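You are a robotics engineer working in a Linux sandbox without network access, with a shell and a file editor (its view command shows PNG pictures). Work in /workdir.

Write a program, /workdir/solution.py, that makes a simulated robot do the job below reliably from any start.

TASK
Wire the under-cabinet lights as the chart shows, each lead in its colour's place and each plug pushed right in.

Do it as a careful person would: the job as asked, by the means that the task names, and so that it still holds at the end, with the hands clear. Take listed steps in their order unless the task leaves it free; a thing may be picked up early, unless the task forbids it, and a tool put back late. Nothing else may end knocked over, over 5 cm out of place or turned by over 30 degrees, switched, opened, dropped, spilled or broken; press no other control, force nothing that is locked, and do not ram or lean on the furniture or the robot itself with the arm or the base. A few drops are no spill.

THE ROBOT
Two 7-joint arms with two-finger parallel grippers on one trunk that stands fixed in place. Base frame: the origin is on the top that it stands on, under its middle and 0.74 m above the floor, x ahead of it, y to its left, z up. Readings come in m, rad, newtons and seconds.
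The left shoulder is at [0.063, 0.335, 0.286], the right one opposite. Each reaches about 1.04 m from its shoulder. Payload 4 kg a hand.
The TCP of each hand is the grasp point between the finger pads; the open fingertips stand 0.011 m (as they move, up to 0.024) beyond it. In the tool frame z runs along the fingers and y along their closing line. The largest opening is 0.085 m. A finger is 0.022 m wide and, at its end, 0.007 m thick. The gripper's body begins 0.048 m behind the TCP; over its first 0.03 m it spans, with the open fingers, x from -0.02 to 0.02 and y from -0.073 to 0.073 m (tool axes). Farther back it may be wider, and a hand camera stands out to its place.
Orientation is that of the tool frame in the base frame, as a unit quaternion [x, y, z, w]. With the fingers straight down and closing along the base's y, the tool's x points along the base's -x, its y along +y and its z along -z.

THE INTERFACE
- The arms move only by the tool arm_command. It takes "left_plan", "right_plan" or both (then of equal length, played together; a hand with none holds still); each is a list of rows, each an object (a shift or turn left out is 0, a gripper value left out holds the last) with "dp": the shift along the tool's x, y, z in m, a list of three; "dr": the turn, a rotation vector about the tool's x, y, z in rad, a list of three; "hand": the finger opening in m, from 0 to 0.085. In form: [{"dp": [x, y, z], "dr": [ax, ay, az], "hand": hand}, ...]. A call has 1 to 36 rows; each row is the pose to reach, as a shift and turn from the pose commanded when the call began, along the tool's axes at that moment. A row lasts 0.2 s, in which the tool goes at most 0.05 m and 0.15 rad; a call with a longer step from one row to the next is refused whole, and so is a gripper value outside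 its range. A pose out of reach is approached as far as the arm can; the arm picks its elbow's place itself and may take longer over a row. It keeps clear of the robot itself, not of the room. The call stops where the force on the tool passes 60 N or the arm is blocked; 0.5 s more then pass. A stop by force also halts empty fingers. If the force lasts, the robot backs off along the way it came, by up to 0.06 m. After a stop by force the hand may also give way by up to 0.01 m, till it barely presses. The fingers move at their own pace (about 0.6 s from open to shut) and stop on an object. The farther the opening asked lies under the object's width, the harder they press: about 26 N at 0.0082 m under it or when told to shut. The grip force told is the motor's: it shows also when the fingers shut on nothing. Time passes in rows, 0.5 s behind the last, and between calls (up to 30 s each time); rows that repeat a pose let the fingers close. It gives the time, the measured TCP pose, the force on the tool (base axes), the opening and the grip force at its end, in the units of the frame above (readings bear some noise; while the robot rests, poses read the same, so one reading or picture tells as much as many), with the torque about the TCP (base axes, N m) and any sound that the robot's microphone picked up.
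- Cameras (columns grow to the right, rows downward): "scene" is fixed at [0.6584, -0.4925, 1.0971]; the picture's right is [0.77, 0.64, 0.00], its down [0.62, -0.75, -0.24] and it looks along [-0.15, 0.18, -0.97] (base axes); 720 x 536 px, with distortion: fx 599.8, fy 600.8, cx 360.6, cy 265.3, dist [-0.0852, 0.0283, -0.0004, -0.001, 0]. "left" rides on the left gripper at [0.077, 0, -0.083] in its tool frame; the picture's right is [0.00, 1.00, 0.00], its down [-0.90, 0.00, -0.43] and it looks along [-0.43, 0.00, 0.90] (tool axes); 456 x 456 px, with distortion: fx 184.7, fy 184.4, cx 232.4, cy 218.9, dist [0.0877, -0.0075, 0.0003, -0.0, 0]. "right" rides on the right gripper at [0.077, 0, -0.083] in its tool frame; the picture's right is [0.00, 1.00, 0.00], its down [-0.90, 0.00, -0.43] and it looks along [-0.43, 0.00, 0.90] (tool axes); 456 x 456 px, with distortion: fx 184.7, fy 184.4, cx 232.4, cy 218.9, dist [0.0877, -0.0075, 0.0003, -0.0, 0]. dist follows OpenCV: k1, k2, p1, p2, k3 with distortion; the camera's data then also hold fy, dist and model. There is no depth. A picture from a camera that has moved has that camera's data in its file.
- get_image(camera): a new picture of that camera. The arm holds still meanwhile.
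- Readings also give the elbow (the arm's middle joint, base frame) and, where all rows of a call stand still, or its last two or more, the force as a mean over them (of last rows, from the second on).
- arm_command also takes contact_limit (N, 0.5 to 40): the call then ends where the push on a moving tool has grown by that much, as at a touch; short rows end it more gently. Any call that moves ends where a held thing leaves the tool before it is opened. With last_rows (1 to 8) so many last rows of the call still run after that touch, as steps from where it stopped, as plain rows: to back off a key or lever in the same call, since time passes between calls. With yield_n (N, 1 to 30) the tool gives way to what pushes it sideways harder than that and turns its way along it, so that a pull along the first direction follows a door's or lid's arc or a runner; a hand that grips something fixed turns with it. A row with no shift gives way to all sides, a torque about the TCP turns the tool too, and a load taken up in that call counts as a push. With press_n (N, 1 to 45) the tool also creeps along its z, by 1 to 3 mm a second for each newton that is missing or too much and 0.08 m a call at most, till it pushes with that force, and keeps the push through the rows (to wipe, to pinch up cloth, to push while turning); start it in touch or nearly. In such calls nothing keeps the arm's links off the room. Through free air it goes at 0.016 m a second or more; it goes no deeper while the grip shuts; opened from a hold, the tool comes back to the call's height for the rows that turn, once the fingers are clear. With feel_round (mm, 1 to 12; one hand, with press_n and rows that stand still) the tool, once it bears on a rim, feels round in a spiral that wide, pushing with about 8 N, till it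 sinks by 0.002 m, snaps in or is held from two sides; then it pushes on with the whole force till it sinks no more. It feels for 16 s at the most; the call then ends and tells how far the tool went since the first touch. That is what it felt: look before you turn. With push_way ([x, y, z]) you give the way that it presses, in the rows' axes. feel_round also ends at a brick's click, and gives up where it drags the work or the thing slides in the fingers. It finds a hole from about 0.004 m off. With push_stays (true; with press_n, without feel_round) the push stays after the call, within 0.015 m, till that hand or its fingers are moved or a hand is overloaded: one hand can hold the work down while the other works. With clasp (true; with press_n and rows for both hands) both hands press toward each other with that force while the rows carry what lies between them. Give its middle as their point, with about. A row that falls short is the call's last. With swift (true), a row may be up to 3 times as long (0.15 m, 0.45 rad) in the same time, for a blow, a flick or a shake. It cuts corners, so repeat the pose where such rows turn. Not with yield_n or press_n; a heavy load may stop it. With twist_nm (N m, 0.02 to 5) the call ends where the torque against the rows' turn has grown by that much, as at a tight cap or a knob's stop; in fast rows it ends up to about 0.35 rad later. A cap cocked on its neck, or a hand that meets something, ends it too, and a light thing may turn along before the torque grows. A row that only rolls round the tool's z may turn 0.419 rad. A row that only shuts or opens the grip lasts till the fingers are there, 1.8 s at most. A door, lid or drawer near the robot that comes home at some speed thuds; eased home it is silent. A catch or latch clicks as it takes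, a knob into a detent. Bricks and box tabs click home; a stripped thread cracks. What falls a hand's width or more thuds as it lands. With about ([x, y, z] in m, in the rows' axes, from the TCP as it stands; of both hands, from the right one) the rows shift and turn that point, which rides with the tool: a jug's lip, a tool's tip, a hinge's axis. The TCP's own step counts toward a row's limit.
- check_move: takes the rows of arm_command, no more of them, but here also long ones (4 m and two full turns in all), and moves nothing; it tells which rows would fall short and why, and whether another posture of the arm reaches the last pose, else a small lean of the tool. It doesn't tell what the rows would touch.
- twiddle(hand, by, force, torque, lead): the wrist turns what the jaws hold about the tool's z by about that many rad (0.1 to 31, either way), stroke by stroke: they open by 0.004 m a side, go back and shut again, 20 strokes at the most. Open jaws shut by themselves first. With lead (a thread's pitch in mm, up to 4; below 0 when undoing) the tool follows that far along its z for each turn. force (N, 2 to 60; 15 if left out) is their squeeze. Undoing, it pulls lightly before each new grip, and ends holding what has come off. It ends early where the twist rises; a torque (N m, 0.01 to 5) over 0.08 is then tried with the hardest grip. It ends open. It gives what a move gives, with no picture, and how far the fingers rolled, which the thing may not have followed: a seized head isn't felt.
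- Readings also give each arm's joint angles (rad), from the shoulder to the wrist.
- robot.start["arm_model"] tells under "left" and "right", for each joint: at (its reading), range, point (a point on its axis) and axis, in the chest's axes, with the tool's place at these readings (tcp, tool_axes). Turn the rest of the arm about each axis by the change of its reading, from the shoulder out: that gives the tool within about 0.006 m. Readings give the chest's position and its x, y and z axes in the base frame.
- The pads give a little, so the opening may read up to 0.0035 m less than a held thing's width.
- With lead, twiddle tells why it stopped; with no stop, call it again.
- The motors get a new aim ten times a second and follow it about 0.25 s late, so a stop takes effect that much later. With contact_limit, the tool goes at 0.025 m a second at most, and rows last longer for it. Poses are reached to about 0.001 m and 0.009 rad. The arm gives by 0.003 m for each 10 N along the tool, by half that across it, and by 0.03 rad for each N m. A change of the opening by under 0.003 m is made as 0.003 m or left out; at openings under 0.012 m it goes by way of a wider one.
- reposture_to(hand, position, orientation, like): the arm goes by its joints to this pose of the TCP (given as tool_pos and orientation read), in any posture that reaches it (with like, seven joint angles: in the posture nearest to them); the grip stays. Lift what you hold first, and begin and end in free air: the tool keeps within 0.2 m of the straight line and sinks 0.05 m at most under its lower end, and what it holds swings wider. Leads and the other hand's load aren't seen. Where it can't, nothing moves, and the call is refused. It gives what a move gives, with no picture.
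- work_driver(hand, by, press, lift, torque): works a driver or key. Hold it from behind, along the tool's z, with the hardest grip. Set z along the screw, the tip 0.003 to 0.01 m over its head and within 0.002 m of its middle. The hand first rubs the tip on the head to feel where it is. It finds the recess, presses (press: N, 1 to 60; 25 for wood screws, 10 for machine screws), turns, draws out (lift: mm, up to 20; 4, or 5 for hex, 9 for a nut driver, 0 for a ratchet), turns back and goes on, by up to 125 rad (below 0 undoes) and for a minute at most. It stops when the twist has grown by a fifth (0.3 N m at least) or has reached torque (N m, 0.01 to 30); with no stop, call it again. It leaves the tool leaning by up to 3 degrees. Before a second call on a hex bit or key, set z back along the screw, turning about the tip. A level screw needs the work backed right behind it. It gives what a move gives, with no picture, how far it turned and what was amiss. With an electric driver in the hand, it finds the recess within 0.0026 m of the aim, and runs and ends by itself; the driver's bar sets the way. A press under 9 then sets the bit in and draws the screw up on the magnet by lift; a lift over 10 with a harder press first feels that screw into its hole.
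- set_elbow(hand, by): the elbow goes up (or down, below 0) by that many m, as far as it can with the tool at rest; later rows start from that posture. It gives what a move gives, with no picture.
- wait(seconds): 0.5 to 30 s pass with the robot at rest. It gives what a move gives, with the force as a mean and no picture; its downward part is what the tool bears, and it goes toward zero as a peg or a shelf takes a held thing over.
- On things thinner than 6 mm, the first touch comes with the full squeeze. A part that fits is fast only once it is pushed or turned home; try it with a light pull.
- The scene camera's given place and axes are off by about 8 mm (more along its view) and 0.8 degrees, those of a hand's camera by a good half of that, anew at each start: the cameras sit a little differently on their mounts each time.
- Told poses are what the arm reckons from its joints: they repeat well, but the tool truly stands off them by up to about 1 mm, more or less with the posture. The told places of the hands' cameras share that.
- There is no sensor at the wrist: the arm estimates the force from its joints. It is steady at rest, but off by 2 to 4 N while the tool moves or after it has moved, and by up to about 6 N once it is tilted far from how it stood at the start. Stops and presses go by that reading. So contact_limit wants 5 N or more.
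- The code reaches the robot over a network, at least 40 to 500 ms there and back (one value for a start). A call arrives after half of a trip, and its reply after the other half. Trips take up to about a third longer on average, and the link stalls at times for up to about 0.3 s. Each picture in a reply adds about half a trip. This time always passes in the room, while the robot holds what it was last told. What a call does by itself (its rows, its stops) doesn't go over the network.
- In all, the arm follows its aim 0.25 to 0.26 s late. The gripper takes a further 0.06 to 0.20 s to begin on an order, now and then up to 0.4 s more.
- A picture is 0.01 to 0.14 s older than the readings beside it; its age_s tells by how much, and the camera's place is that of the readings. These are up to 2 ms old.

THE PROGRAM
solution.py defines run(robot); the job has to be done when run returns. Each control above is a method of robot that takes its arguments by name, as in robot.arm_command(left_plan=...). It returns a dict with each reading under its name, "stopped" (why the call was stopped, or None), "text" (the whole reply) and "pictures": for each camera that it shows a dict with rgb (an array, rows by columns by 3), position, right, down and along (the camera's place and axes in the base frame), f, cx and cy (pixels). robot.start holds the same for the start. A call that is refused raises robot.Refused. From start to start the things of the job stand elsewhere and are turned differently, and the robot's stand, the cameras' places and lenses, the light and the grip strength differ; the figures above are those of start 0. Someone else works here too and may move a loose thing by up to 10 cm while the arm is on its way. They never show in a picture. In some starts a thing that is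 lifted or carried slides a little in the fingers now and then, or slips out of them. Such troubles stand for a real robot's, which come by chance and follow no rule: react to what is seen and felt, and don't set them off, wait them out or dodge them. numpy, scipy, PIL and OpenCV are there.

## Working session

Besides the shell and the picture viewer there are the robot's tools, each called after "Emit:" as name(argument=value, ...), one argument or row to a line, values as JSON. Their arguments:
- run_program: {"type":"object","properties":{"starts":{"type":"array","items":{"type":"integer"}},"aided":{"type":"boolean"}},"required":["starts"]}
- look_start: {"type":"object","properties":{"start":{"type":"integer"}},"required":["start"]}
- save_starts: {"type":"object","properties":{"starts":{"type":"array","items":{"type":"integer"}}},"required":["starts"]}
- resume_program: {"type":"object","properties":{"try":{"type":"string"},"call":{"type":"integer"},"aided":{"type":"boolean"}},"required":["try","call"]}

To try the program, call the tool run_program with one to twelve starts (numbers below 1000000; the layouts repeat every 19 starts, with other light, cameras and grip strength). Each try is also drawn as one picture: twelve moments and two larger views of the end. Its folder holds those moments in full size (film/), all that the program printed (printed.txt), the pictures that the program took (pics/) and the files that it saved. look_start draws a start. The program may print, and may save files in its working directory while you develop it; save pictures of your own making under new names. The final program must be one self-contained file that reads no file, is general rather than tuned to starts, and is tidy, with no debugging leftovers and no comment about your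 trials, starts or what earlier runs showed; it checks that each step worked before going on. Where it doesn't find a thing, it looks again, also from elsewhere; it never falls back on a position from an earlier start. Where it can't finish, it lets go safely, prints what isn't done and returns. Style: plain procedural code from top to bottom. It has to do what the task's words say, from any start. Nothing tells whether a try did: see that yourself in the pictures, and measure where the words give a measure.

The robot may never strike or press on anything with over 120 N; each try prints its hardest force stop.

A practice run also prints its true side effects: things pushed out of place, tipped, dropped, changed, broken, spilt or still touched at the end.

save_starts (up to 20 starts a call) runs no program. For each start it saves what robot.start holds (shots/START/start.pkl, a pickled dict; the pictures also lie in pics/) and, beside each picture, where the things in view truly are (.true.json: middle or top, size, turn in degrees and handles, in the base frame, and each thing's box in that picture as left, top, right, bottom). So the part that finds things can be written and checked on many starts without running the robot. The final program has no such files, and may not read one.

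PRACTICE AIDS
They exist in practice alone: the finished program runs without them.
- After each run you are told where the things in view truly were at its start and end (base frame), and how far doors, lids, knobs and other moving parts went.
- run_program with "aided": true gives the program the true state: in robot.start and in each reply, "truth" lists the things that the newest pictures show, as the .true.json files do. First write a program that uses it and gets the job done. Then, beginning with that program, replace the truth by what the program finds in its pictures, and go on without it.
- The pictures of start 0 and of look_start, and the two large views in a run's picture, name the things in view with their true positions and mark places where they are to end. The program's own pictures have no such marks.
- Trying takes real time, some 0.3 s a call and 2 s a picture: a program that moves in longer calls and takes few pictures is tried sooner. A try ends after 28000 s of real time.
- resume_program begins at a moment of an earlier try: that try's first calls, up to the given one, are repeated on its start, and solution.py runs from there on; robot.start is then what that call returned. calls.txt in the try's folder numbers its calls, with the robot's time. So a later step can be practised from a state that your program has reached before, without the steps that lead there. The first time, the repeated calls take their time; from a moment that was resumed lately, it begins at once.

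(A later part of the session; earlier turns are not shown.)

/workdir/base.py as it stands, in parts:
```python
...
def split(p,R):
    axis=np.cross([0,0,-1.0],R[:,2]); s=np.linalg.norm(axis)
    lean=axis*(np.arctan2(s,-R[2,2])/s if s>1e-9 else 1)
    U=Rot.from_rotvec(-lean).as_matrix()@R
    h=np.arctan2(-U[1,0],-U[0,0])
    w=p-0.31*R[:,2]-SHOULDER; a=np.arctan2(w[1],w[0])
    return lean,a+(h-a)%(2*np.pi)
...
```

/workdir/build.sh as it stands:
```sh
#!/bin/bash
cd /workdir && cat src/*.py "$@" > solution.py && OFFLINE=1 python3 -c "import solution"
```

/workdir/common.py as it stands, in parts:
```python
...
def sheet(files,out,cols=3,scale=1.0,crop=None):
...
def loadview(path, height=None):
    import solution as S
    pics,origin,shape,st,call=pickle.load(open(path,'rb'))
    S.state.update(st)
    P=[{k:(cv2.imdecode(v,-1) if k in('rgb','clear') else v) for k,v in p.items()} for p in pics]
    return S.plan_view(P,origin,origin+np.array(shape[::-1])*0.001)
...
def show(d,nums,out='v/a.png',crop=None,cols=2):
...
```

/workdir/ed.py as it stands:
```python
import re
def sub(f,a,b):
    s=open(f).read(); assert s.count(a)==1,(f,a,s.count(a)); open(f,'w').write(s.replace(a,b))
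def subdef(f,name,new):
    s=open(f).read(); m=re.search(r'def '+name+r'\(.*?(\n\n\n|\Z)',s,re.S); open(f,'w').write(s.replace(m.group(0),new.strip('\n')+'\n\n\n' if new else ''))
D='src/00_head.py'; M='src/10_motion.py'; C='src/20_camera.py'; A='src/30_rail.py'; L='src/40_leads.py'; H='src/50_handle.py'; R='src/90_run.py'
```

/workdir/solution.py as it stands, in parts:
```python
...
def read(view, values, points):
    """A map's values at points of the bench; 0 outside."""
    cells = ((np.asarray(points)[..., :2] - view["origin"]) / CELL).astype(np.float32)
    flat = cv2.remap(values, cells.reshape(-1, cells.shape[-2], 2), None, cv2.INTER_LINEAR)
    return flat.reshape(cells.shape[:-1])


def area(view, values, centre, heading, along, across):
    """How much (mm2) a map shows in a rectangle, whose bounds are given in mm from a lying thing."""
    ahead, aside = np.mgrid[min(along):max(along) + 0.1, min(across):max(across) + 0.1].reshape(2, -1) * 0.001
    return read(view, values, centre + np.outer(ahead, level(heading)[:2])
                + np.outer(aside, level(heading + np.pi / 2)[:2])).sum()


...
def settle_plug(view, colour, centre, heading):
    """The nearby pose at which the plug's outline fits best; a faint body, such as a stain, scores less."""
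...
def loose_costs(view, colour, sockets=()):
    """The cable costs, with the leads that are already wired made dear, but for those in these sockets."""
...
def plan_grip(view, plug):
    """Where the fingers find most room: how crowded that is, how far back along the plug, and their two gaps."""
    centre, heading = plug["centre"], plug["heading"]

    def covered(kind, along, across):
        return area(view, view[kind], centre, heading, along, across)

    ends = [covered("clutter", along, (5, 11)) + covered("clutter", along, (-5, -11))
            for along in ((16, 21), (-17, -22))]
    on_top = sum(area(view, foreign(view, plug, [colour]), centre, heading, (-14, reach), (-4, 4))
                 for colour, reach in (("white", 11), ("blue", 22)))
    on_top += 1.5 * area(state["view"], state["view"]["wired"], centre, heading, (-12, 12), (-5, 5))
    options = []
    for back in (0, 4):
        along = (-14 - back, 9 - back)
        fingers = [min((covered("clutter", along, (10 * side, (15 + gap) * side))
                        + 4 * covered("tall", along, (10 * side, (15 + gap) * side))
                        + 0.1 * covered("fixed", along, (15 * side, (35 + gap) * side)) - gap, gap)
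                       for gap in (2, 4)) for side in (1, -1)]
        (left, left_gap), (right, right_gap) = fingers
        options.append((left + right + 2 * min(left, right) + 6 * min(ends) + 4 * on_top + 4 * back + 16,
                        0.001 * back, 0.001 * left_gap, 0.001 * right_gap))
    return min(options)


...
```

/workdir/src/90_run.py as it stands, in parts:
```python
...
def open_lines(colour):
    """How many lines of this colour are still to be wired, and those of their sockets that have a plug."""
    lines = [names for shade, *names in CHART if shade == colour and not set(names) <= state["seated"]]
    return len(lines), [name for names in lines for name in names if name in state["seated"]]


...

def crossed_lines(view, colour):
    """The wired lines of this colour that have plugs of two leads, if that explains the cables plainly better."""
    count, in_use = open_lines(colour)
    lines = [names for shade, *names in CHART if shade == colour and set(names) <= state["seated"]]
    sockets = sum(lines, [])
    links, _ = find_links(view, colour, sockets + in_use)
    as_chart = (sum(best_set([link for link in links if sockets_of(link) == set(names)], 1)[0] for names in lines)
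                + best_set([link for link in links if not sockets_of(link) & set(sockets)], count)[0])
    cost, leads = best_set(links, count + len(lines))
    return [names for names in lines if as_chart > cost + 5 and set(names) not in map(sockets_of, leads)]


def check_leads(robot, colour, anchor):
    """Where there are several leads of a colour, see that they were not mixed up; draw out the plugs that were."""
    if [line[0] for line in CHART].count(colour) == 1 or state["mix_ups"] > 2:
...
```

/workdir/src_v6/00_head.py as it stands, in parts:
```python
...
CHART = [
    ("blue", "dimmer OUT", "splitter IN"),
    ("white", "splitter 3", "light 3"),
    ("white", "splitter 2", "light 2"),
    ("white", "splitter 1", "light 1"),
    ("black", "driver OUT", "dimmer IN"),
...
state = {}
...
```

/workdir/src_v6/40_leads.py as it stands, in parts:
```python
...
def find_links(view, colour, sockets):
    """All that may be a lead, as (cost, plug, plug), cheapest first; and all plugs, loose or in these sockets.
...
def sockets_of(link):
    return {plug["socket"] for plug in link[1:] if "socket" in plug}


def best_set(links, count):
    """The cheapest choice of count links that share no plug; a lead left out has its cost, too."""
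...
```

```bash
cat /tmp/bash_jobs.1000/4c2da640db75/stdout /tmp/bash_jobs.1000/4c2da640db75/stderr
```

```text
127
63.6 026_start70:3 [50] [15, 32] 2 alt [(7, 1), (11, 1), (15, 0)]
55.4 029_start70:13 [50, 14] [27] 1 alt [(11, 2), (11, 1), (14, 1)]
54.9 029_start70:12 [50, 13] [26] 1 alt [(10, 1), (11, 2), (12, 1)]
18.0 027_start84:11 [38] [9, 28] 2 alt [(9, 0), (17, 1), (31, 1)]
14.3 029_start70:9 [11, 9] [] 1 alt [(9, 2), (23, 1), (24, 1)]
12.4 028_start103:11 [31] [6, 33] 2 alt [(6, 0), (17, 1), (35, 1)]
2.6 025_start68:13 [12, 27] [] 1 alt [(12, 2), (24, 2)]
-0.2 029_start70:3 [9] [14] 2 alt [(14, 0), (24, 1), (35, 1)]
-1.0 028_start113:22 [9, 12, 16] [] 0 alt [(9, 2), (14, 2), (15, 2)]
-1.8 025_start74:20 [9, 10, 8] [] 0 alt [(8, 2), (10, 2), (11, 2)]
-1.9 029_start70:36 [10, 14] [] 1 alt [(10, 2), (16, 1)]
-3.2 027_start83:9 [9] [8] 2 alt [(7, 1), (14, 1)]
-3.3 025_start68:21 [13, 18, 13] [] 0 alt [(13, 2), (14, 2), (20, 2)]
-3.5 018_start49:29 [26, 18, 13] [] 0 alt [(13, 2), (22, 2), (25, 2)]
-4.2 018_start39:25 [9, 9, 20] [] 0 alt [(9, 2), (15, 2), (18, 2)]
-4.9 025_start64:13 [9] [6, 8] 2 alt [(6, 0), (7, 1), (15, 1)]
-5.4 018_start45:9 [9] [8] 2 alt [(7, 1), (15, 1)]
-5.5 027_start91:28 [10, 9, 16] [] 0 alt [(10, 2), (14, 2), (16, 2)]
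-5.7 025_start58:23 [9, 8, 17] [] 0 alt [(9, 2), (14, 2), (17, 2)]
-6.5 027_start92:21 [8, 8] [] 1 alt [(8, 2), (15, 1)]
-6.8 018_start49:13 [20, 19] [7] 1 alt [(7, 0), (22, 2), (24, 2)]
-6.9 027_start81:26 [10, 18, 43] [] 0 alt [(10, 2), (18, 2)]
-7.5 025_start65:29 [9, 14] [33] 1 alt [(9, 2), (17, 1), (38, 2)]
-8.0 027_start84:24 [26, 10, 16] [] 0 alt [(16, 2), (18, 2), (26, 2)]
-8.0 027_start76:9 [9] [8, 11] 2 alt [(8, 0), (10, 1), (18, 1)]
-8.7 025_start69:15 [13] [9] 2 alt [(9, 0), (21, 2)]

63.6 026_start70:3 [50] [15, 32] 2 alt [(7, 1), (11, 1), (15, 0)]
54.9 029_start70:12 [50, 13] [26] 1 alt [(10, 1), (11, 2), (12, 1)]
55.4 029_start70:13 [50, 14] [27] 1 alt [(11, 2), (11, 1), (14, 1)]
-6.9 027_start81:26 [10, 18, 43] [] 0 alt [(10, 2), (18, 2)]
18.0 027_start84:11 [38] [9, 28] 2 alt [(9, 0), (17, 1), (31, 1)]
-13.2 025_start64:36 [10, 11, 37] [] 0 alt [(10, 2), (11, 2)]
12.4 028_start103:11 [31] [6, 33] 2 alt [(6, 0), (17, 1), (35, 1)]
-22.7 027_start84:19 [27, 9] [8] 1 alt [(8, 0), (9, 2)]
2.6 025_start68:13 [12, 27] [] 1 alt [(12, 2), (24, 2)]
-18.9 018_start49:9 [26] [5, 8] 2 alt [(5, 0), (25, 1), (27, 1)]
-3.5 018_start49:29 [26, 18, 13] [] 0 alt [(13, 2), (22, 2), (25, 2)]
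-8.0 027_start84:24 [26, 10, 16] [] 0 alt [(16, 2), (18, 2), (26, 2)]
-25.1 028_start103:22 [25, 9] [6] 1 alt [(6, 0), (9, 2)]
-17.2 025_start65:14 [24] [5, 11] 2 alt [(5, 0), (24, 1), (29, 1)]
-10.7 028_start103:30 [23, 10, 12] [] 0 alt [(15, 2), (18, 2), (23, 2)]
-28.6 027_start84:14 [21] [8, 14] 2 alt [(8, 0), (14, 0)]
-28.7 028_start103:14 [21] [6, 12] 2 alt [(6, 0), (12, 0)]
-8.9 018_start43:13 [12, 20] [8] 1 alt [(8, 0), (18, 2), (23, 2)]
-6.8 018_start49:13 [20, 19] [7] 1 alt [(7, 0), (22, 2), (24, 2)]
-4.2 018_start39:25 [9, 9, 20] [] 0 alt [(9, 2), (15, 2), (18, 2)]
-17.3 027_start81:16 [9, 18] [16] 1 alt [(16, 0), (22, 2), (22, 2)]
-3.3 025_start68:21 [13, 18, 13] [] 0 alt [(13, 2), (14, 2), (20, 2)]
-10.0 025_start75:22 [12, 10, 18] [] 0 alt [(12, 2), (17, 2), (20, 2)]
-10.8 018_start43:22 [10, 17, 14] [] 0 alt [(14, 2), (17, 2), (20, 2)]
-5.7 025_start58:23 [9, 8, 17] [] 0 alt [(9, 2), (14, 2), (17, 2)]
-23.1 027_start88:14 [17, 9] [9] 1 alt [(9, 0), (17, 2), (33, 2)]
```

```bash
cd /workdir && python3 - <<'EOF'
from ed import *
subdef(R,'crossed_lines','''
def crossed_lines(view, colour):
    """The wired lines of this colour that have plugs of two leads, if that explains the cables plainly better."""
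    count, in_use = open_lines(colour)
    lines = [names for shade, *names in CHART if shade == colour and set(names) <= state["seated"]]
    sockets = sum(lines, [])
    links, _ = find_links(view, colour, sockets + in_use)
    joined = [best_set([link for link in links if sockets_of(link) == set(names)], 1)[0] for names in lines]
    loose = best_set([link for link in links if not sockets_of(link) & set(sockets)], count)[0]
    cost, leads = best_set(links, count + len(lines))
    if max(joined) < 16 or sum(joined) + loose < cost + 5:
        return []
    return [names for names in lines if set(names) not in map(sockets_of, leads)]
''')
EOF
./build.sh; python3 -c "
from common import *
show('029_start70',[47,48,49,50,51,52,53,54,55,57],crop=(330,860))
"; grep -A12 "^PULL 52\|^PULL 55" runs/029_start70/log.txt | grep -v survey | cut -c1-200
```

```text
PULL 52 ([658.5, -304.6, 24.0], [62.0, 50.6, -0.0])
  #517 t=1379 come_down [658.9, -304.6, 71.4] F [-0.1, -0.9, 0.0] o 0.0148 0.1 q3 0.401
  #518 t=1382 come_down [659.1, -305.3, 27.7] F [-0.4, 0.2, 2.3] o 0.0148 0.1 q3 0.374 stopped in row 10 (right hand): the force on the tool changed by as much as was asked; the
  #519 t=1383 pull_cable [657.9, -305.3, 27.9] F [1.0, 0.3, 1.2] o 0.0148 0.2 q3 0.37
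  #520 t=1384 pull_cable [657.8, -305.3, 28.0] F [0.3, 0.2, 0.5] o 0.0 25.4 q3 0.37
  #521 t=1385 let_go [658.9, -304.8, 28.2] F [0.3, 0.6, 0.5] o 0.0148 0.0 q3 0.37
  #522 t=1387 let_go [659.0, -304.5, 109.5] F [-1.2, 0.4, -0.4] o 0.0148 0.1 q3 0.379
LEADS 53 white 1 ['light 3'] 34(0.90,0.92) 6.2s
  #529 t=1404 look_closely [609.3, -421.7, 92.0] F [0.7, 0.6, 0.7] o 0.0241 0.0 q3 0.372
CLOSE 54 0.92 c694/709 [0.0, 4.0, 2.0] [630.0, -347.9] -106 [-0.2, 0.9]
PULL 55 ([654.7, -305.7, 24.0], [62.1, 50.5, -0.0])
  #531 t=1407 come_down [654.8, -305.1, 71.7] F [-1.1, 0.5, -0.8] o 0.0148 0.0 q3 0.394
  #532 t=1409 come_down [655.4, -304.8, 27.6] F [0.2, 0.4, 2.2] o 0.0148 0.1 q3 0.367 stopped in row 10 (right hand): the force on the tool changed by as much as was asked; the
  #533 t=1410 pull_cable [655.3, -304.8, 27.8] F [0.3, 0.4, 1.5] o 0.0148 0.1 q3 0.367
  #534 t=1411 pull_cable [655.2, -304.8, 28.0] F [-0.1, 0.2, 1.2] o 0.0 25.2 q3 0.367
  #535 t=1412 let_go [655.2, -304.8, 28.3] F [0.3, 0.3, 1.1] o 0.0148 0.0 q3 0.367
  #536 t=1414 let_go [654.7, -304.8, 109.7] F [-0.8, 0.8, -0.2] o 0.0148 0.0 q3 0.38
LEADS 56 white 1 ['light 3'] 34(0.90,0.93) 6.0s
  #543 t=1430 look_closely [606.4, -422.1, 90.1] F [0.3, 0.0, -0.4] o 0.0241 0.1 q3 0.374
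CLOSE 57 0.93 c720/585 [0.0, 2.0, 2.0] [628.3, -347.9] -106 [0.4, 0.3]
```

View /workdir/v/a.png

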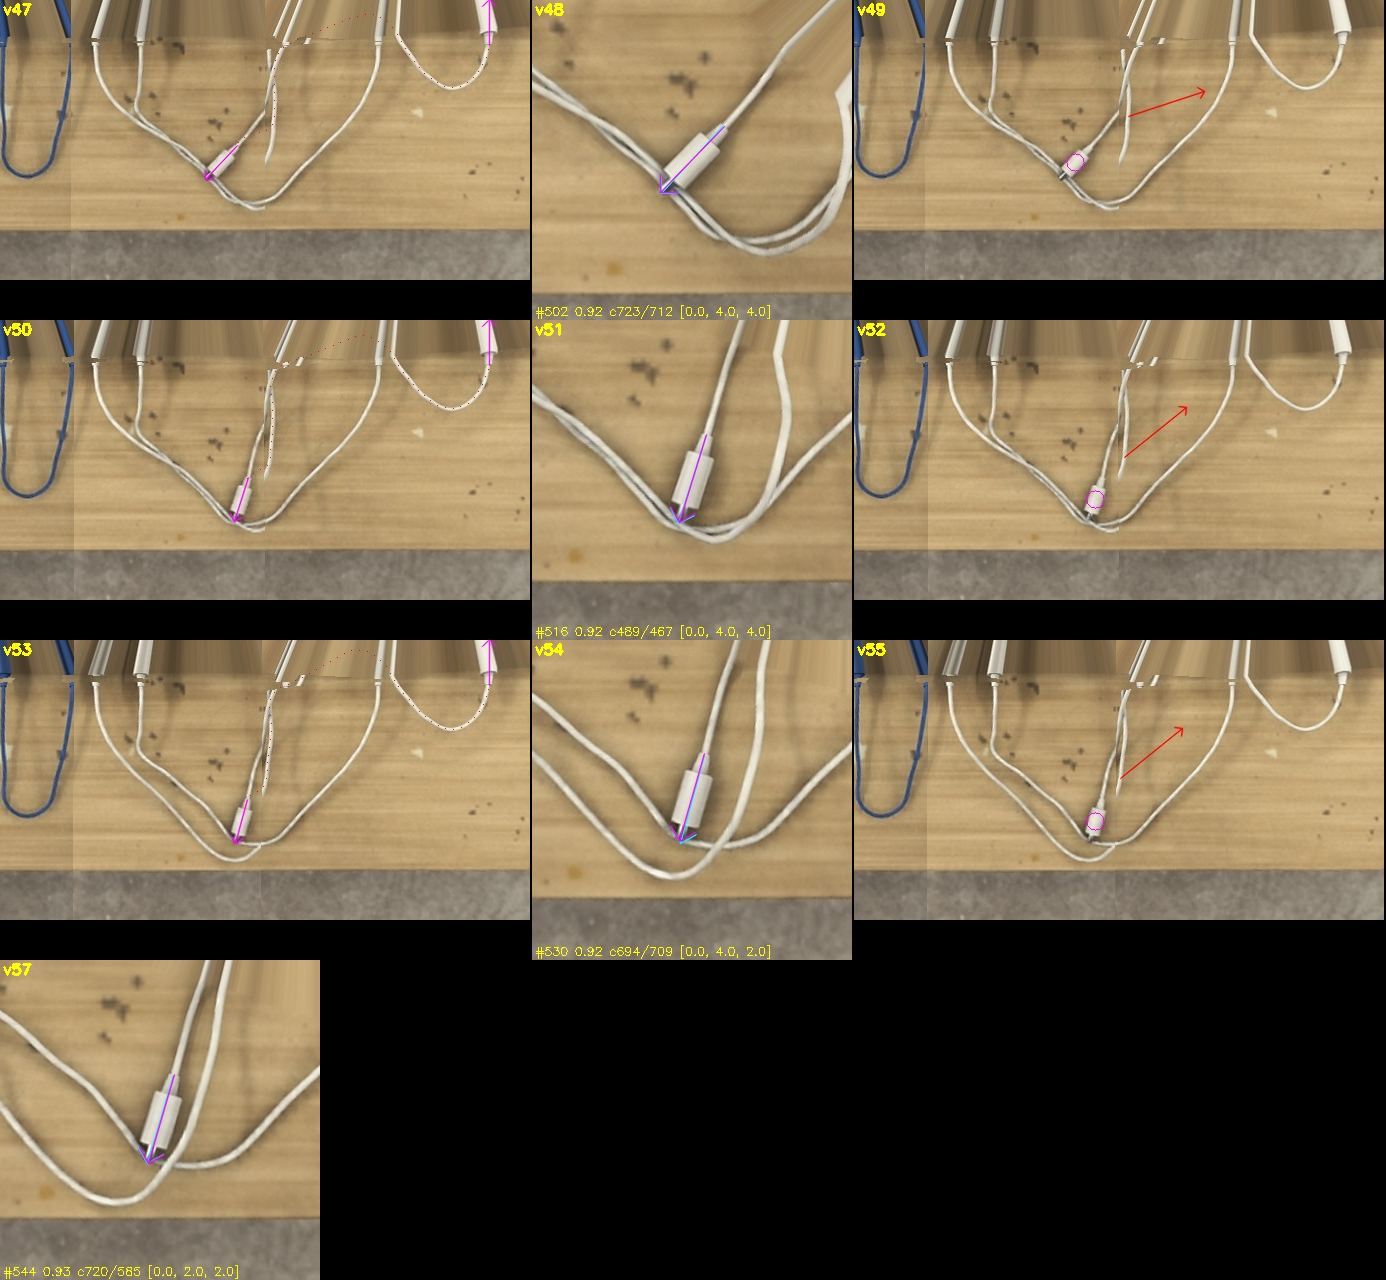

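```bash
cd /workdir && python3 - <<'EOF'
from ed import *
sub(H,'''    on_top += 1.5 * area(state["view"], state["view"]["wired"], centre, heading, (-12, 12), (-5, 5))
''','''    over, *beside = (area(state["view"], state["view"]["wired"], centre, heading, (-13, 11), across)
                     for across in ((-5, 5), (10, 19), (-10, -19)))
    on_top += 1.5 * min(over, max(beside))
''')
EOF
./build.sh; cat > t_w3.py <<'EOF'
from common import *
import solution as S, sys
for a in sys.argv[1:]:
    run,rest=a.split('/'); s,n=rest.split(':'); n=int(n)
    d=glob.glob(f'runs/{run}_start*{s}')[0]; L=open(d+'/log.txt').read().split('\n')
    for l in L:
        if l.startswith('LEADS'): sv=int(l.split()[1])
        m=re.match(r'CLOSE (\d+) ([\d.]+) c(\d+)/(\d+) \[.*?\] (\[.*?\]) (-?\d+) (\[.*?\])',l)
        if m and int(m[1])==n: break
    v=loadview(f'{d}/v{sv:02d}.pkl'); S.loose_costs(v,'white',S.open_lines('white')[1]); S.state['view']=v
    cv=loadview(f'{d}/v{n:02d}.pkl'); c=(np.array(eval(m[5]))+eval(m[7]))/1000
    p=S.settle_plug(cv,'white',c,np.radians(int(m[6])))
    print(a,'was',m[3],'now',round(S.plan_grip(cv,p)[0]))
EOF
python3 t_w3.py 029/70:48 029/70:51 029/70:54 029/70:57 027/92:11 018/54:10 018/54:12 025/75:16 025/65:19 025/65:15 027/90:36 018/54:23 025/74:19
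```

```text
029/70:48 was 723 now 0
029/70:51 was 489 now 3
029/70:54 was 694 now 77
029/70:57 was 720 now 253
027/92:11 was 33 now 286
018/54:10 was 35 now 394
018/54:12 was 39 now 129
025/75:16 was 68 now 687
025/65:19 was 94 now 279
025/65:15 was 79 now 354
027/90:36 was 31 now 31
018/54:23 was 2 now 4
025/74:19 was 30 now 195
```

```bash
cd /workdir && cp -r src src_v7 && ./build.sh && awk 'length>120' solution.py | wc -l; grep -n "open(\|pickle\|truth\|print(" solution.py; sed -n '/^def crossed_lines/,$p' solution.py | head -48; md5sum solution.py
```

```text
0
1346:            print("The rail with the sockets was not found.")
1348:        print("A move was refused:", refusal)
1352:            print(f"Not done: the {colour} lead from {names[0]} to {names[1]}.")
def crossed_lines(view, colour):
    """The wired lines of this colour that have plugs of two leads, if that explains the cables plainly better."""
    count, in_use = open_lines(colour)
    lines = [names for shade, *names in CHART if shade == colour and set(names) <= state["seated"]]
    sockets = sum(lines, [])
    links, _ = find_links(view, colour, sockets + in_use)
    joined = [best_set([link for link in links if sockets_of(link) == set(names)], 1)[0] for names in lines]
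    loose = best_set([link for link in links if not sockets_of(link) & set(sockets)], count)[0]
    cost, leads = best_set(links, count + len(lines))
    if max(joined) < 16 or sum(joined) + loose < cost + 5:
        return []
    return [names for names in lines if set(names) not in map(sockets_of, leads)]


def check_leads(robot, colour, anchor):
    """Where there are several leads of a colour, see that they were not mixed up; draw out the plugs that were."""
    if [line[0] for line in CHART].count(colour) == 1 or state["mix_ups"] > 2:
        return
    crossed = crossed_lines(survey(robot, anchor, 0), colour)
    if len(crossed) > 1:
        crossed = crossed_lines(survey(robot, anchor, 1), colour)
    state["mix_ups"] += bool(crossed)
    for socket in sum(crossed, [])[:-1]:
        unplug(robot, socket)


def wire(robot, colour, left_socket, right_socket):
    """Join two sockets by a lead of this colour, one plug after the other, looking anew after each step."""
    misses, pulls, regrips, failed_at = 0, 0, 0, np.full(2, np.inf)
    for step in range(16):
        if state["pops"] or state["doubtful"]:
            check_sockets(robot)
        if {left_socket, right_socket} <= state["seated"] and step > 0:
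            check_leads(robot, colour, left_socket)
        if {left_socket, right_socket} <= state["seated"] or misses > 4:
            return
        view = survey(robot, left_socket if left_socket in state["seated"] else right_socket, misses)
        plug, socket = next_move(view, colour, left_socket, right_socket, misses)
        if socket is None:
            if misses > 0 and plug is not None:
                fetch_end(robot, view, plug, misses - 1)
            misses += 1
            continue
        stuck = np.linalg.norm(plug["centre"] - failed_at) < 0.01
        fit, close_view = (None, None) if stuck else look_closely(robot, plug, plan_hold(plug, socket)["flip"])
        if stuck or (fit and plan_grip(close_view, fit)[0] > CROWDED * (1 + pulls ** 2)):
            pull_cable(robot, view, plug, 0.025)
            pulls, failed_at = pulls + 1, np.full(2, np.inf)
e2af6d5b6e4a2adc66c2dfc4aff3e9b8  solution.py
```

Emit:
run_program(
  starts=[200,201,202,203,204,205,206,207,208,209,210,211],
)

```text
start 200: the program ran to its end; ended at 655 s after 274 calls; force stops 0; side effects: none; picture: runs/030_start200/film.png
truly, at the start (base frame, m): black lead middle [0.245, -0.225, 0.003]; black plug middle [0.329, -0.259, 0.007], turned 93.0 degrees; black plug middle [0.336, -0.22, 0.007], turned -106.0 degrees; blue lead middle [0.461, -0.309, 0.003]; blue plug middle [0.549, -0.284, 0.007], turned 129.0 degrees; blue plug middle [0.53, -0.249, 0.007], turned -76.0 degrees; white lead middle [0.741, -0.236, 0.002]; white plug middle [0.621, -0.26, 0.007], turned 101.0 degrees; white plug middle [0.615, -0.22, 0.007], turned -83.0 degrees; white lead middle [0.258, -0.368, 0.002]; white plug middle [0.383, -0.355, 0.007], turned 108.0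 degrees; white plug middle [0.372, -0.317, 0.007], turned -79.0 degrees; white lead middle [0.697, -0.363, 0.002]; white plug middle [0.571, -0.367, 0.007], turned 86.0 degrees; white plug middle [0.577, -0.327, 0.007], turned -102.0 degrees; wiring chart middle [0.61, 0.045, 0.133], turned -1.0 degrees
truly, at the end (base frame, m): black lead middle [0.308, -0.286, 0.019]; black plug middle [0.343, -0.199, 0.032], turned 7.0 degrees; black plug middle [0.278, -0.199, 0.032], turned 11.0 degrees; blue lead middle [0.417, -0.286, 0.017]; blue plug middle [0.45, -0.199, 0.032], turned 12.0 degrees; blue plug middle [0.387, -0.199, 0.032], turned 148.0 degrees; white lead middle [0.718, -0.294, 0.014]; white plug middle [0.574, -0.199, 0.032], turned -29.0 degrees; white plug middle [0.865, -0.199, 0.032], turned -6.0 degrees; white lead middle [0.585, -0.314, 0.015]; white plug middle [0.665, -0.199, 0.031], turned 21.0 degrees; white plug middle [0.492, -0.199, 0.032], turned 139.0 degrees; white lead middle [0.649, -0.307, 0.015]; white plug middle [0.533, -0.199, 0.032], turned -6.0 degrees; white plug middle [0.765, -0.199, 0.032], turned -29.0 degrees; leaflet middle [0.54, 0.271, 0.133], turned 180.0 degrees

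start 201: the program ran to its end; ended at 864 s after 325 calls; force stops 0; side effects: none; picture: runs/030_start201/film.png
truly, at the start (base frame, m): black lead middle [0.226, -0.283, 0.003]; black plug middle [0.314, -0.259, 0.007], turned 131.0 degrees; black plug middle [0.296, -0.224, 0.007], turned -68.0 degrees; blue lead middle [0.407, -0.221, 0.003]; blue plug middle [0.493, -0.252, 0.007], turned 92.0 degrees; blue plug middle [0.498, -0.213, 0.007], turned -110.0 degrees; white lead middle [0.752, -0.232, 0.003]; white plug middle [0.632, -0.255, 0.007], turned 108.0 degrees; white plug middle [0.624, -0.22, 0.007], turned -92.0 degrees; white lead middle [0.288, -0.36, 0.002]; white plug middle [0.413, -0.37, 0.007], turned 97.0 degrees; white plug middle [0.41, -0.33, 0.007], turned -90.0 degrees; white lead middle [0.705, -0.293, 0.003]; white plug middle [0.598, -0.36, 0.007], turned -67.0 degrees; white plug middle [0.584, -0.323, 0.007], turned -67.0 degrees; wiring chart middle [0.657, 0.027, 0.133], turned 1.0 degrees
truly, at the end (base frame, m): black lead middle [0.309, -0.286, 0.018]; black plug middle [0.343, -0.199, 0.032], turned 6.0 degrees; black plug middle [0.278, -0.199, 0.032], turned 22.0 degrees; blue lead middle [0.454, -0.269, 0.027]; blue plug middle [0.45, -0.199, 0.031], turned 5.0 degrees; blue plug middle [0.387, -0.198, 0.031], turned 3.0 degrees; white lead middle [0.743, -0.246, 0.018]; white plug middle [0.574, -0.199, 0.031], turned -11.0 degrees; white plug middle [0.865, -0.199, 0.031], turned 1.0 degrees; white lead middle [0.577, -0.303, 0.016]; white plug middle [0.492, -0.199, 0.032], turned 163.0 degrees; white plug middle [0.665, -0.199, 0.032], turned 160.0 degrees; white lead middle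 [0.674, -0.276, 0.016]; white plug middle [0.533, -0.199, 0.032], turned -12.0 degrees; white plug middle [0.765, -0.199, 0.032], turned -14.0 degrees; leaflet middle [0.54, 0.271, 0.133], turned 180.0 degrees

start 202: the program ran to its end; ended at 602 s after 270 calls; force stops 0; side effects: none; picture: runs/030_start202/film.png
truly, at the start (base frame, m): black lead middle [0.319, -0.242, 0.003]; black plug middle [0.408, -0.261, 0.007], turned 32.0 degrees; black plug middle [0.407, -0.222, 0.007], turned -122.0 degrees; blue lead middle [0.411, -0.256, 0.003]; blue plug middle [0.494, -0.276, 0.007], turned 86.0 degrees; blue plug middle [0.5, -0.237, 0.007], turned 123.0 degrees; white lead middle [0.786, -0.221, 0.002]; white plug middle [0.671, -0.266, 0.007], turned 110.0 degrees; white plug middle [0.658, -0.228, 0.007], turned -73.0 degrees; white lead middle [0.3, -0.377, 0.002]; white plug middle [0.422, -0.347, 0.007], turned -67.0 degrees; white plug middle [0.407, -0.31, 0.007], turned -67.0 degrees; white lead middle [0.693, -0.382, 0.001]; white plug middle [0.582, -0.324, 0.007], turned 54.0 degrees; white plug middle [0.606, -0.292, 0.007], turned 53.0 degrees; wiring chart middle [0.532, 0.043, 0.133], turned -3.0 degrees
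truly, at the end (base frame, m): black lead middle [0.309, -0.286, 0.018]; black plug middle [0.343, -0.198, 0.032], turned 8.0 degrees; black plug middle [0.278, -0.199, 0.032], turned 41.0 degrees; blue lead middle [0.39, -0.271, 0.016]; blue plug middle [0.449, -0.199, 0.031], turned -5.0 degrees; blue plug middle [0.387, -0.198, 0.031], turned 26.0 degrees; white lead middle [0.721, -0.294, 0.02]; white plug middle [0.574, -0.199, 0.031], turned 1.0 degrees; white plug middle [0.865, -0.199, 0.032], turned -5.0 degrees; white lead middle [0.587, -0.313, 0.015]; white plug middle [0.665, -0.199, 0.032], turned 9.0 degrees; white plug middle [0.492, -0.198, 0.031], turned -178.0 degrees; white lead middle [0.65, -0.307, 0.015]; white plug middle [0.533, -0.199, 0.032], turned -8.0 degrees; white plug middle [0.765, -0.199, 0.032], turned -9.0 degrees; leaflet middle [0.54, 0.271, 0.133], turned 180.0 degrees

start 203: the program ran to its end; ended at 608 s after 268 calls; force stops 0; side effects: none; picture: runs/030_start203/film.png
truly, at the start (base frame, m): black lead middle [0.152, -0.239, 0.003]; black plug middle [0.238, -0.266, 0.007], turned 98.0 degrees; black plug middle [0.242, -0.227, 0.007], turned -101.0 degrees; blue lead middle [0.446, -0.298, 0.003]; blue plug middle [0.532, -0.269, 0.007], turned 134.0 degrees; blue plug middle [0.511, -0.235, 0.007], turned -80.0 degrees; white lead middle [0.769, -0.254, 0.002]; white plug middle [0.645, -0.268, 0.007], turned 91.0 degrees; white plug middle [0.646, -0.228, 0.007], turned -97.0 degrees; white lead middle [0.313, -0.32, 0.003]; white plug middle [0.436, -0.346, 0.007], turned 93.0 degrees; white plug middle [0.438, -0.306, 0.007], turned -6.0 degrees; white lead middle [0.784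, -0.396, -0.005]; white plug middle [0.662, -0.365, 0.007], turned 64.0 degrees; white plug middle [0.68, -0.329, 0.007], turned 64.0 degrees; wiring chart middle [0.497, 0.031, 0.133], turned 1.0 degrees
truly, at the end (base frame, m): black lead middle [0.309, -0.286, 0.018]; black plug middle [0.343, -0.198, 0.031], turned 2.0 degrees; black plug middle [0.278, -0.2, 0.032], turned 16.0 degrees; blue lead middle [0.42, -0.285, 0.016]; blue plug middle [0.45, -0.198, 0.031], turned 0.0 degrees; blue plug middle [0.387, -0.198, 0.031], turned 174.0 degrees; white lead middle [0.728, -0.292, 0.016]; white plug middle [0.575, -0.199, 0.031], turned 1.0 degrees; white plug middle [0.865, -0.199, 0.031], turned -4.0 degrees; white lead middle [0.579, -0.315, 0.016]; white plug middle [0.665, -0.198, 0.031], turned 170.0 degrees; white plug middle [0.492, -0.199, 0.032], turned 172.0 degrees; white lead middle [0.651, -0.307, 0.014]; white plug middle [0.533, -0.198, 0.032], turned -7.0 degrees; white plug middle [0.765, -0.199, 0.032], turned -4.0 degrees; leaflet middle [0.54, 0.271, 0.133], turned 180.0 degrees

start 204: the program ran to its end; ended at 838 s after 407 calls; force stops 0; side effects: none; picture: runs/030_start204/film.png
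truly, at the start (base frame, m): black lead middle [0.266, -0.279, 0.003]; black plug middle [0.347, -0.321, 0.007], turned 88.0 degrees; black plug middle [0.357, -0.282, 0.007], turned -109.0 degrees; blue lead middle [0.426, -0.268, 0.005]; blue plug middle [0.505, -0.306, 0.007], turned 75.0 degrees; blue plug middle [0.517, -0.268, 0.007], turned 82.0 degrees; white lead middle [0.786, -0.298, 0.003]; white plug middle [0.667, -0.326, 0.007], turned 103.0 degrees; white plug middle [0.659, -0.286, 0.007], turned -80.0 degrees; white lead middle [0.47, -0.319, 0.002]; white plug middle [0.595, -0.313, 0.007], turned 105.0 degrees; white plug middle [0.587, -0.274, 0.007], turned -83.0 degrees; white lead middle [0.872, -0.341, 0.002]; white plug middle [0.746, -0.349, 0.007], turned 90.0 degrees; white plug middle [0.75, -0.309, 0.007], turned -103.0 degrees; wiring chart middle [0.491, -0.011, 0.133], turned 0.0 degrees
truly, at the end (base frame, m): black lead middle [0.359, -0.336, 0.018]; black plug middle [0.393, -0.248, 0.031], turned 7.0 degrees; black plug middle [0.328, -0.248, 0.031], turned 21.0 degrees; blue lead middle [0.438, -0.324, 0.024]; blue plug middle [0.5, -0.249, 0.032], turned -3.0 degrees; blue plug middle [0.437, -0.249, 0.032], turned 21.0 degrees; white lead middle [0.694, -0.356, 0.013]; white plug middle [0.583, -0.25, 0.032], turned -164.0 degrees; white plug middle [0.815, -0.249, 0.031], turned -7.0 degrees; white lead middle [0.625, -0.365, 0.015]; white plug middle [0.715, -0.249, 0.031], turned 91.0 degrees; white plug middle [0.542, -0.248, 0.031], turned 176.0 degrees; white lead middle [0.771, -0.344, 0.013]; white plug middle [0.624, -0.249, 0.031], turned -6.0 degrees; white plug middle [0.915, -0.249, 0.031], turned -1.0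 degrees; wiring chart middle [0.491, -0.011, 0.133], turned 0.0 degrees

start 205: the program ran to its end; ended at 852 s after 365 calls; force stops 0; side effects: none; picture: runs/030_start205/film.png
truly, at the start (base frame, m): black lead middle [0.245, -0.226, 0.015]; black plug middle [0.329, -0.251, 0.009], turned 70.0 degrees; black plug middle [0.331, -0.223, 0.007], turned 94.0 degrees; blue lead middle [0.432, -0.223, 0.003]; blue plug middle [0.507, -0.271, 0.007], turned 71.0 degrees; blue plug middle [0.523, -0.234, 0.007], turned -120.0 degrees; white lead middle [0.781, -0.257, 0.002]; white plug middle [0.655, -0.259, 0.007], turned 85.0 degrees; white plug middle [0.661, -0.219, 0.007], turned -103.0 degrees; white lead middle [0.284, -0.26, 0.002]; white plug middle [0.405, -0.295, 0.007], turned 94.0 degrees; white plug middle [0.409, -0.256, 0.007], turned -103.0 degrees; white lead middle [0.688, -0.367, 0.002]; white plug middle [0.565, -0.346, 0.007], turned 72.0 degrees; white plug middle [0.578, -0.307, 0.007], turned -121.0 degrees; wiring chart middle [0.62, 0.05, 0.133], turned -3.0 degrees
truly, at the end (base frame, m): black lead middle [0.287, -0.274, 0.02]; black plug middle [0.278, -0.199, 0.032], turned 7.0 degrees; black plug middle [0.343, -0.198, 0.031], turned 0.0 degrees; blue lead middle [0.382, -0.227, 0.017]; blue plug middle [0.45, -0.199, 0.032], turned 131.0 degrees; blue plug middle [0.387, -0.199, 0.032], turned 108.0 degrees; white lead middle [0.719, -0.294, 0.014]; white plug middle [0.574, -0.199, 0.032], turned -45.0 degrees; white plug middle [0.865, -0.199, 0.031], turned -6.0 degrees; white lead middle [0.569, -0.313, 0.015]; white plug middle [0.665, -0.198, 0.031], turned 11.0 degrees; white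 plug middle [0.492, -0.199, 0.032], turned 164.0 degrees; white lead middle [0.649, -0.307, 0.014]; white plug middle [0.533, -0.198, 0.031], turned -6.0 degrees; white plug middle [0.765, -0.199, 0.032], turned -7.0 degrees; leaflet middle [0.54, 0.271, 0.133], turned 180.0 degrees

start 206: the program ran to its end; ended at 738 s after 329 calls; force stops 0; side effects: none; picture: runs/030_start206/film.png
truly, at the start (base frame, m): black lead middle [0.218, -0.263, 0.003]; black plug middle [0.306, -0.287, 0.007], turned 102.0 degrees; black plug middle [0.308, -0.247, 0.007], turned -99.0 degrees; blue lead middle [0.453, -0.242, 0.003]; blue plug middle [0.537, -0.278, 0.007], turned 89.0 degrees; blue plug middle [0.544, -0.239, 0.007], turned -113.0 degrees; white lead middle [0.811, -0.258, 0.002]; white plug middle [0.686, -0.257, 0.007], turned 83.0 degrees; white plug middle [0.693, -0.217, 0.007], turned -105.0 degrees; white lead middle [0.394, -0.332, 0.002]; white plug middle [0.513, -0.37, 0.007], turned 84.0 degrees; white plug middle [0.519, -0.331, 0.007], turned -103.0 degrees; white lead middle [0.782, -0.328, 0.002]; white plug middle [0.659, -0.352, 0.007], turned 95.0 degrees; white plug middle [0.658, -0.312, 0.007], turned -93.0 degrees; wiring chart middle [0.575, 0.056, 0.133], turned -1.0 degrees
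truly, at the end (base frame, m): black lead middle [0.309, -0.286, 0.018]; black plug middle [0.343, -0.198, 0.032], turned 7.0 degrees; black plug middle [0.278, -0.199, 0.032], turned 13.0 degrees; blue lead middle [0.416, -0.286, 0.018]; blue plug middle [0.45, -0.198, 0.032], turned 9.0 degrees; blue plug middle [0.387, -0.199, 0.032], turned 32.0 degrees; white lead middle [0.72, -0.294, 0.014]; white plug middle [0.574, -0.199, 0.031], turned -5.0 degrees; white plug middle [0.865, -0.199, 0.031], turned -3.0 degrees; white lead middle [0.579, -0.315, 0.015]; white plug middle [0.665, -0.199, 0.031], turned 20.0 degrees; white plug middle [0.492, -0.199, 0.032], turned 157.0 degrees; white lead middle [0.611, -0.266, 0.016]; white plug middle [0.533, -0.199, 0.03], turned 29.0 degrees; white plug middle [0.764, -0.199, 0.031], turned -6.0 degrees; leaflet middle [0.54, 0.271, 0.133], turned 180.0 degrees

start 207: the program ran to its end; ended at 868 s after 396 calls; force stops 0; side effects: none; picture: runs/030_start207/film.png
truly, at the start (base frame, m): black lead middle [0.243, -0.269, 0.003]; black plug middle [0.334, -0.26, 0.007], turned 112.0 degrees; black plug middle [0.322, -0.222, 0.007], turned -79.0 degrees; blue lead middle [0.395, -0.249, 0.003]; blue plug middle [0.476, -0.262, 0.007], turned 92.0 degrees; blue plug middle [0.478, -0.222, 0.007], turned -99.0 degrees; white lead middle [0.823, -0.28, 0.002]; white plug middle [0.698, -0.27, 0.007], turned 79.0 degrees; white plug middle [0.707, -0.231, 0.007], turned -109.0 degrees; white lead middle [0.412, -0.292, 0.004]; white plug middle [0.519, -0.335, 0.007], turned 59.0 degrees; white plug middle [0.54, -0.302, 0.007], turned 61.0 degrees; white lead middle [0.826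, -0.367, 0.002]; white plug middle [0.7, -0.358, 0.007], turned 80.0 degrees; white plug middle [0.71, -0.318, 0.007], turned -108.0 degrees; wiring chart middle [0.535, 0.03, 0.133], turned -1.0 degrees
truly, at the end (base frame, m): black lead middle [0.36, -0.286, 0.018]; black plug middle [0.393, -0.199, 0.032], turned 8.0 degrees; black plug middle [0.328, -0.199, 0.032], turned 135.0 degrees; blue lead middle [0.47, -0.279, 0.015]; blue plug middle [0.5, -0.198, 0.031], turned 178.0 degrees; blue plug middle [0.437, -0.199, 0.032], turned 67.0 degrees; white lead middle [0.771, -0.291, 0.015]; white plug middle [0.624, -0.199, 0.031], turned -5.0 degrees; white plug middle [0.915, -0.199, 0.031], turned -2.0 degrees; white lead middle [0.641, -0.314, 0.015]; white plug middle [0.715, -0.199, 0.031], turned 176.0 degrees; white plug middle [0.541, -0.2, 0.031], turned 167.0 degrees; white lead middle [0.652, -0.237, 0.033]; white plug middle [0.583, -0.201, 0.031], turned -2.0 degrees; white plug middle [0.814, -0.199, 0.031], turned -1.0 degrees; wiring chart middle [0.535, 0.03, 0.133], turned -1.0 degrees

start 208: the program ran to its end; ended at 617 s after 260 calls; force stops 0; side effects: none; picture: runs/030_start208/film.png
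truly, at the start (base frame, m): black lead middle [0.186, -0.27, 0.003]; black plug middle [0.276, -0.258, 0.007], turned 124.0 degrees; black plug middle [0.262, -0.221, 0.007], turned -76.0 degrees; blue lead middle [0.377, -0.266, 0.006]; blue plug middle [0.472, -0.258, 0.007], turned 105.0 degrees; blue plug middle [0.45, -0.217, 0.007], turned 89.0 degrees; white lead middle [0.81, -0.258, 0.002]; white plug middle [0.685, -0.26, 0.007], turned 85.0 degrees; white plug middle [0.691, -0.22, 0.007], turned -103.0 degrees; white lead middle [0.423, -0.278, 0.002]; white plug middle [0.524, -0.35, 0.007], turned 110.0 degrees; white plug middle [0.544, -0.315, 0.007], turned -122.0 degrees; white lead middle [0.738, -0.33, 0.002]; white plug middle [0.614, -0.349, 0.007], turned 92.0 degrees; white plug middle [0.614, -0.309, 0.007], turned -95.0 degrees; wiring chart middle [0.515, 0.038, 0.133], turned 0.0 degrees
truly, at the end (base frame, m): black lead middle [0.309, -0.286, 0.018]; black plug middle [0.343, -0.198, 0.031], turned 1.0 degrees; black plug middle [0.278, -0.199, 0.032], turned 22.0 degrees; blue lead middle [0.416, -0.286, 0.018]; blue plug middle [0.45, -0.199, 0.031], turned 2.0 degrees; blue plug middle [0.387, -0.199, 0.032], turned 49.0 degrees; white lead middle [0.723, -0.294, 0.014]; white plug middle [0.574, -0.199, 0.031], turned -12.0 degrees; white plug middle [0.865, -0.199, 0.031], turned -2.0 degrees; white lead middle [0.592, -0.312, 0.014]; white plug middle [0.665, -0.199, 0.03], turned -155.0 degrees; white plug middle [0.492, -0.198, 0.031], turned -175.0 degrees; white lead middle [0.635, -0.306, 0.015]; white plug middle [0.533, -0.199, 0.031], turned -10.0 degrees; white plug middle [0.765, -0.199, 0.032], turned -49.0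 degrees; leaflet middle [0.54, 0.271, 0.133], turned 180.0 degrees

start 209: the program ran to its end; ended at 734 s after 304 calls; force stops 0; side effects: none; picture: runs/030_start209/film.png
truly, at the start (base frame, m): black lead middle [0.175, -0.248, 0.003]; black plug middle [0.264, -0.266, 0.007], turned 105.0 degrees; black plug middle [0.263, -0.226, 0.007], turned -94.0 degrees; blue lead middle [0.46, -0.275, 0.003]; blue plug middle [0.551, -0.265, 0.007], turned 114.0 degrees; blue plug middle [0.537, -0.228, 0.007], turned -74.0 degrees; white lead middle [0.779, -0.217, 0.002]; white plug middle [0.666, -0.26, 0.007], turned 114.0 degrees; white plug middle [0.65, -0.222, 0.007], turned -70.0 degrees; white lead middle [0.29, -0.341, 0.002]; white plug middle [0.414, -0.355, 0.007], turned 96.0 degrees; white plug middle [0.413, -0.315, 0.007], turned -92.0 degrees; white lead middle [0.651, -0.333, 0.002]; white plug middle [0.527, -0.353, 0.007], turned 93.0 degrees; white plug middle [0.527, -0.313, 0.007], turned -95.0 degrees; wiring chart middle [0.501, 0.055, 0.133], turned 0.0 degrees
truly, at the end (base frame, m): black lead middle [0.309, -0.286, 0.019]; black plug middle [0.343, -0.199, 0.032], turned 7.0 degrees; black plug middle [0.278, -0.199, 0.032], turned 45.0 degrees; blue lead middle [0.406, -0.284, 0.024]; blue plug middle [0.449, -0.199, 0.03], turned -2.0 degrees; blue plug middle [0.387, -0.199, 0.032], turned 27.0 degrees; white lead middle [0.717, -0.294, 0.014]; white plug middle [0.574, -0.199, 0.032], turned -37.0 degrees; white plug middle [0.865, -0.199, 0.031], turned -5.0 degrees; white lead middle [0.584, -0.314, 0.016]; white plug middle [0.665, -0.198, 0.032], turned 23.0 degrees; white plug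 middle [0.492, -0.199, 0.032], turned 144.0 degrees; white lead middle [0.65, -0.307, 0.014]; white plug middle [0.533, -0.199, 0.032], turned -10.0 degrees; white plug middle [0.765, -0.198, 0.031], turned -2.0 degrees; leaflet middle [0.54, 0.271, 0.133], turned 180.0 degrees

start 210: the program ran to its end; ended at 604 s after 275 calls; force stops 0; side effects: none; picture: runs/030_start210/film.png
truly, at the start (base frame, m): black lead middle [0.234, -0.284, 0.003]; black plug middle [0.323, -0.306, 0.007], turned 102.0 degrees; black plug middle [0.324, -0.266, 0.007], turned -97.0 degrees; blue lead middle [0.438, -0.283, 0.003]; blue plug middle [0.527, -0.304, 0.007], turned 99.0 degrees; blue plug middle [0.527, -0.264, 0.007], turned -103.0 degrees; white lead middle [0.674, -0.358, 0.002]; white plug middle [0.557, -0.395, 0.007], turned 98.0 degrees; white plug middle [0.546, -0.356, 0.007], turned -88.0 degrees; white lead middle [0.319, -0.396, 0.002]; white plug middle [0.444, -0.407, 0.007], turned 97.0 degrees; white plug middle [0.441, -0.367, 0.007], turned -90.0 degrees; white lead middle [0.789, -0.336, 0.003]; white plug middle [0.669, -0.349, 0.007], turned -96.0 degrees; white plug middle [0.662, -0.31, 0.007], turned -100.0 degrees; wiring chart middle [0.57, -0.005, 0.133], turned 1.0 degrees
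truly, at the end (base frame, m): black lead middle [0.308, -0.336, 0.018]; black plug middle [0.343, -0.248, 0.031], turned 1.0 degrees; black plug middle [0.278, -0.249, 0.032], turned 9.0 degrees; blue lead middle [0.417, -0.336, 0.016]; blue plug middle [0.45, -0.249, 0.03], turned -15.0 degrees; blue plug middle [0.387, -0.249, 0.032], turned 69.0 degrees; white lead middle [0.649, -0.357, 0.014]; white plug middle [0.533, -0.249, 0.032], turned -36.0 degrees; white plug middle [0.765, -0.249, 0.032], turned -15.0 degrees; white lead middle [0.59, -0.361, 0.014]; white plug middle [0.665, -0.249, 0.031], turned 174.0 degrees; white plug middle [0.492, -0.248, 0.031], turned -11.0 degrees; white lead middle [0.721, -0.344, 0.015]; white plug middle [0.574, -0.249, 0.032], turned -24.0 degrees; white plug middle [0.864, -0.249, 0.032], turned -7.0 degrees; leaflet middle [0.54, 0.221, 0.133], turned 180.0 degrees

start 211: the program ran to its end; ended at 583 s after 256 calls; force stops 0; side effects: none; picture: runs/030_start211/film.png
truly, at the start (base frame, m): black lead middle [0.183, -0.237, 0.003]; black plug middle [0.265, -0.278, 0.007], turned 89.0 degrees; black plug middle [0.274, -0.239, 0.007], turned -110.0 degrees; blue lead middle [0.365, -0.247, 0.003]; blue plug middle [0.451, -0.279, 0.007], turned 92.0 degrees; blue plug middle [0.456, -0.239, 0.007], turned -111.0 degrees; white lead middle [0.663, -0.307, 0.002]; white plug middle [0.542, -0.34, 0.007], turned 103.0 degrees; white plug middle [0.538, -0.3, 0.007], turned -95.0 degrees; white lead middle [0.351, -0.359, 0.002]; white plug middle [0.476, -0.367, 0.007], turned 99.0 degrees; white plug middle [0.472, -0.327, 0.007], turned -89.0 degrees; white lead middle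 [0.805, -0.283, 0.003]; white plug middle [0.682, -0.304, 0.007], turned 84.0 degrees; white plug middle [0.681, -0.264, 0.007], turned -96.0 degrees; wiring chart middle [0.554, 0.045, 0.133], turned 2.0 degrees
truly, at the end (base frame, m): black lead middle [0.31, -0.286, 0.018]; black plug middle [0.343, -0.198, 0.031], turned 3.0 degrees; black plug middle [0.278, -0.2, 0.032], turned 51.0 degrees; blue lead middle [0.415, -0.286, 0.018]; blue plug middle [0.449, -0.199, 0.032], turned 11.0 degrees; blue plug middle [0.387, -0.199, 0.032], turned 128.0 degrees; white lead middle [0.649, -0.307, 0.014]; white plug middle [0.533, -0.198, 0.032], turned -17.0 degrees; white plug middle [0.765, -0.199, 0.032], turned -58.0 degrees; white lead middle [0.58, -0.315, 0.015]; white plug middle [0.665, -0.199, 0.032], turned 117.0 degrees; white plug middle [0.492, -0.199, 0.032], turned 166.0 degrees; white lead middle [0.72, -0.294, 0.014]; white plug middle [0.574, -0.198, 0.032], turned -15.0 degrees; white plug middle [0.864, -0.199, 0.031], turned -5.0 degrees; leaflet middle [0.54, 0.271, 0.133], turned 180.0 degrees
```

```bash
cd /workdir; cat runs/030_*/printed.txt | head; ls runs/030_start207/film | tr '\n' ' '; tail -30 runs/030_start207/calls.txt | tr '\n' ';'; python3 - <<'EOF'
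from common import *
d='runs/030_start207'
f=sorted((f for f in glob.glob(d+'/pics/*right.png')),key=lambda f:int(f.split('/')[-1].split('_')[0]))
print([x.split('/')[-1] for x in f[-8:]])
sheet(f[-4:],'v/a.png',cols=2,scale=1.7,crop=(60,60,420,330))
EOF
```

```text
00_0s.png 01_22s.png 02_69s.png 03_103s.png 04_148s.png 05_192s.png 06_278s.png 07_355s.png 08_444s.png 09_556s.png 10_763s.png 11_868s.png 367 800.6 s arm_command;368 800.7 s get_image;369 802.5 s arm_command;370 802.6 s get_image;371 804.1 s arm_command;372 804.1 s get_image;373 810.9 s arm_command;374 811.0 s get_image;375 816.0 s arm_command;376 817.7 s arm_command;377 820.5 s arm_command;378 821.5 s arm_command;379 824.3 s arm_command;380 827.1 s arm_command;381 828.3 s arm_command;382 845.9 s arm_command;383 848.0 s arm_command;384 849.8 s arm_command;385 851.0 s arm_command;386 852.4 s arm_command;387 857.0 s arm_command;388 859.2 s arm_command;389 859.3 s get_image;390 861.6 s arm_command;391 861.6 s get_image;392 864.0 s arm_command;393 864.1 s get_image;394 866.3 s arm_command;395 866.4 s get_image;396 867.6 s arm_command;['413_right.png', '415_right.png', '418_right.png', '420_right.png', '436_right.png', '438_right.png', '440_right.png', '442_right.png']
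```

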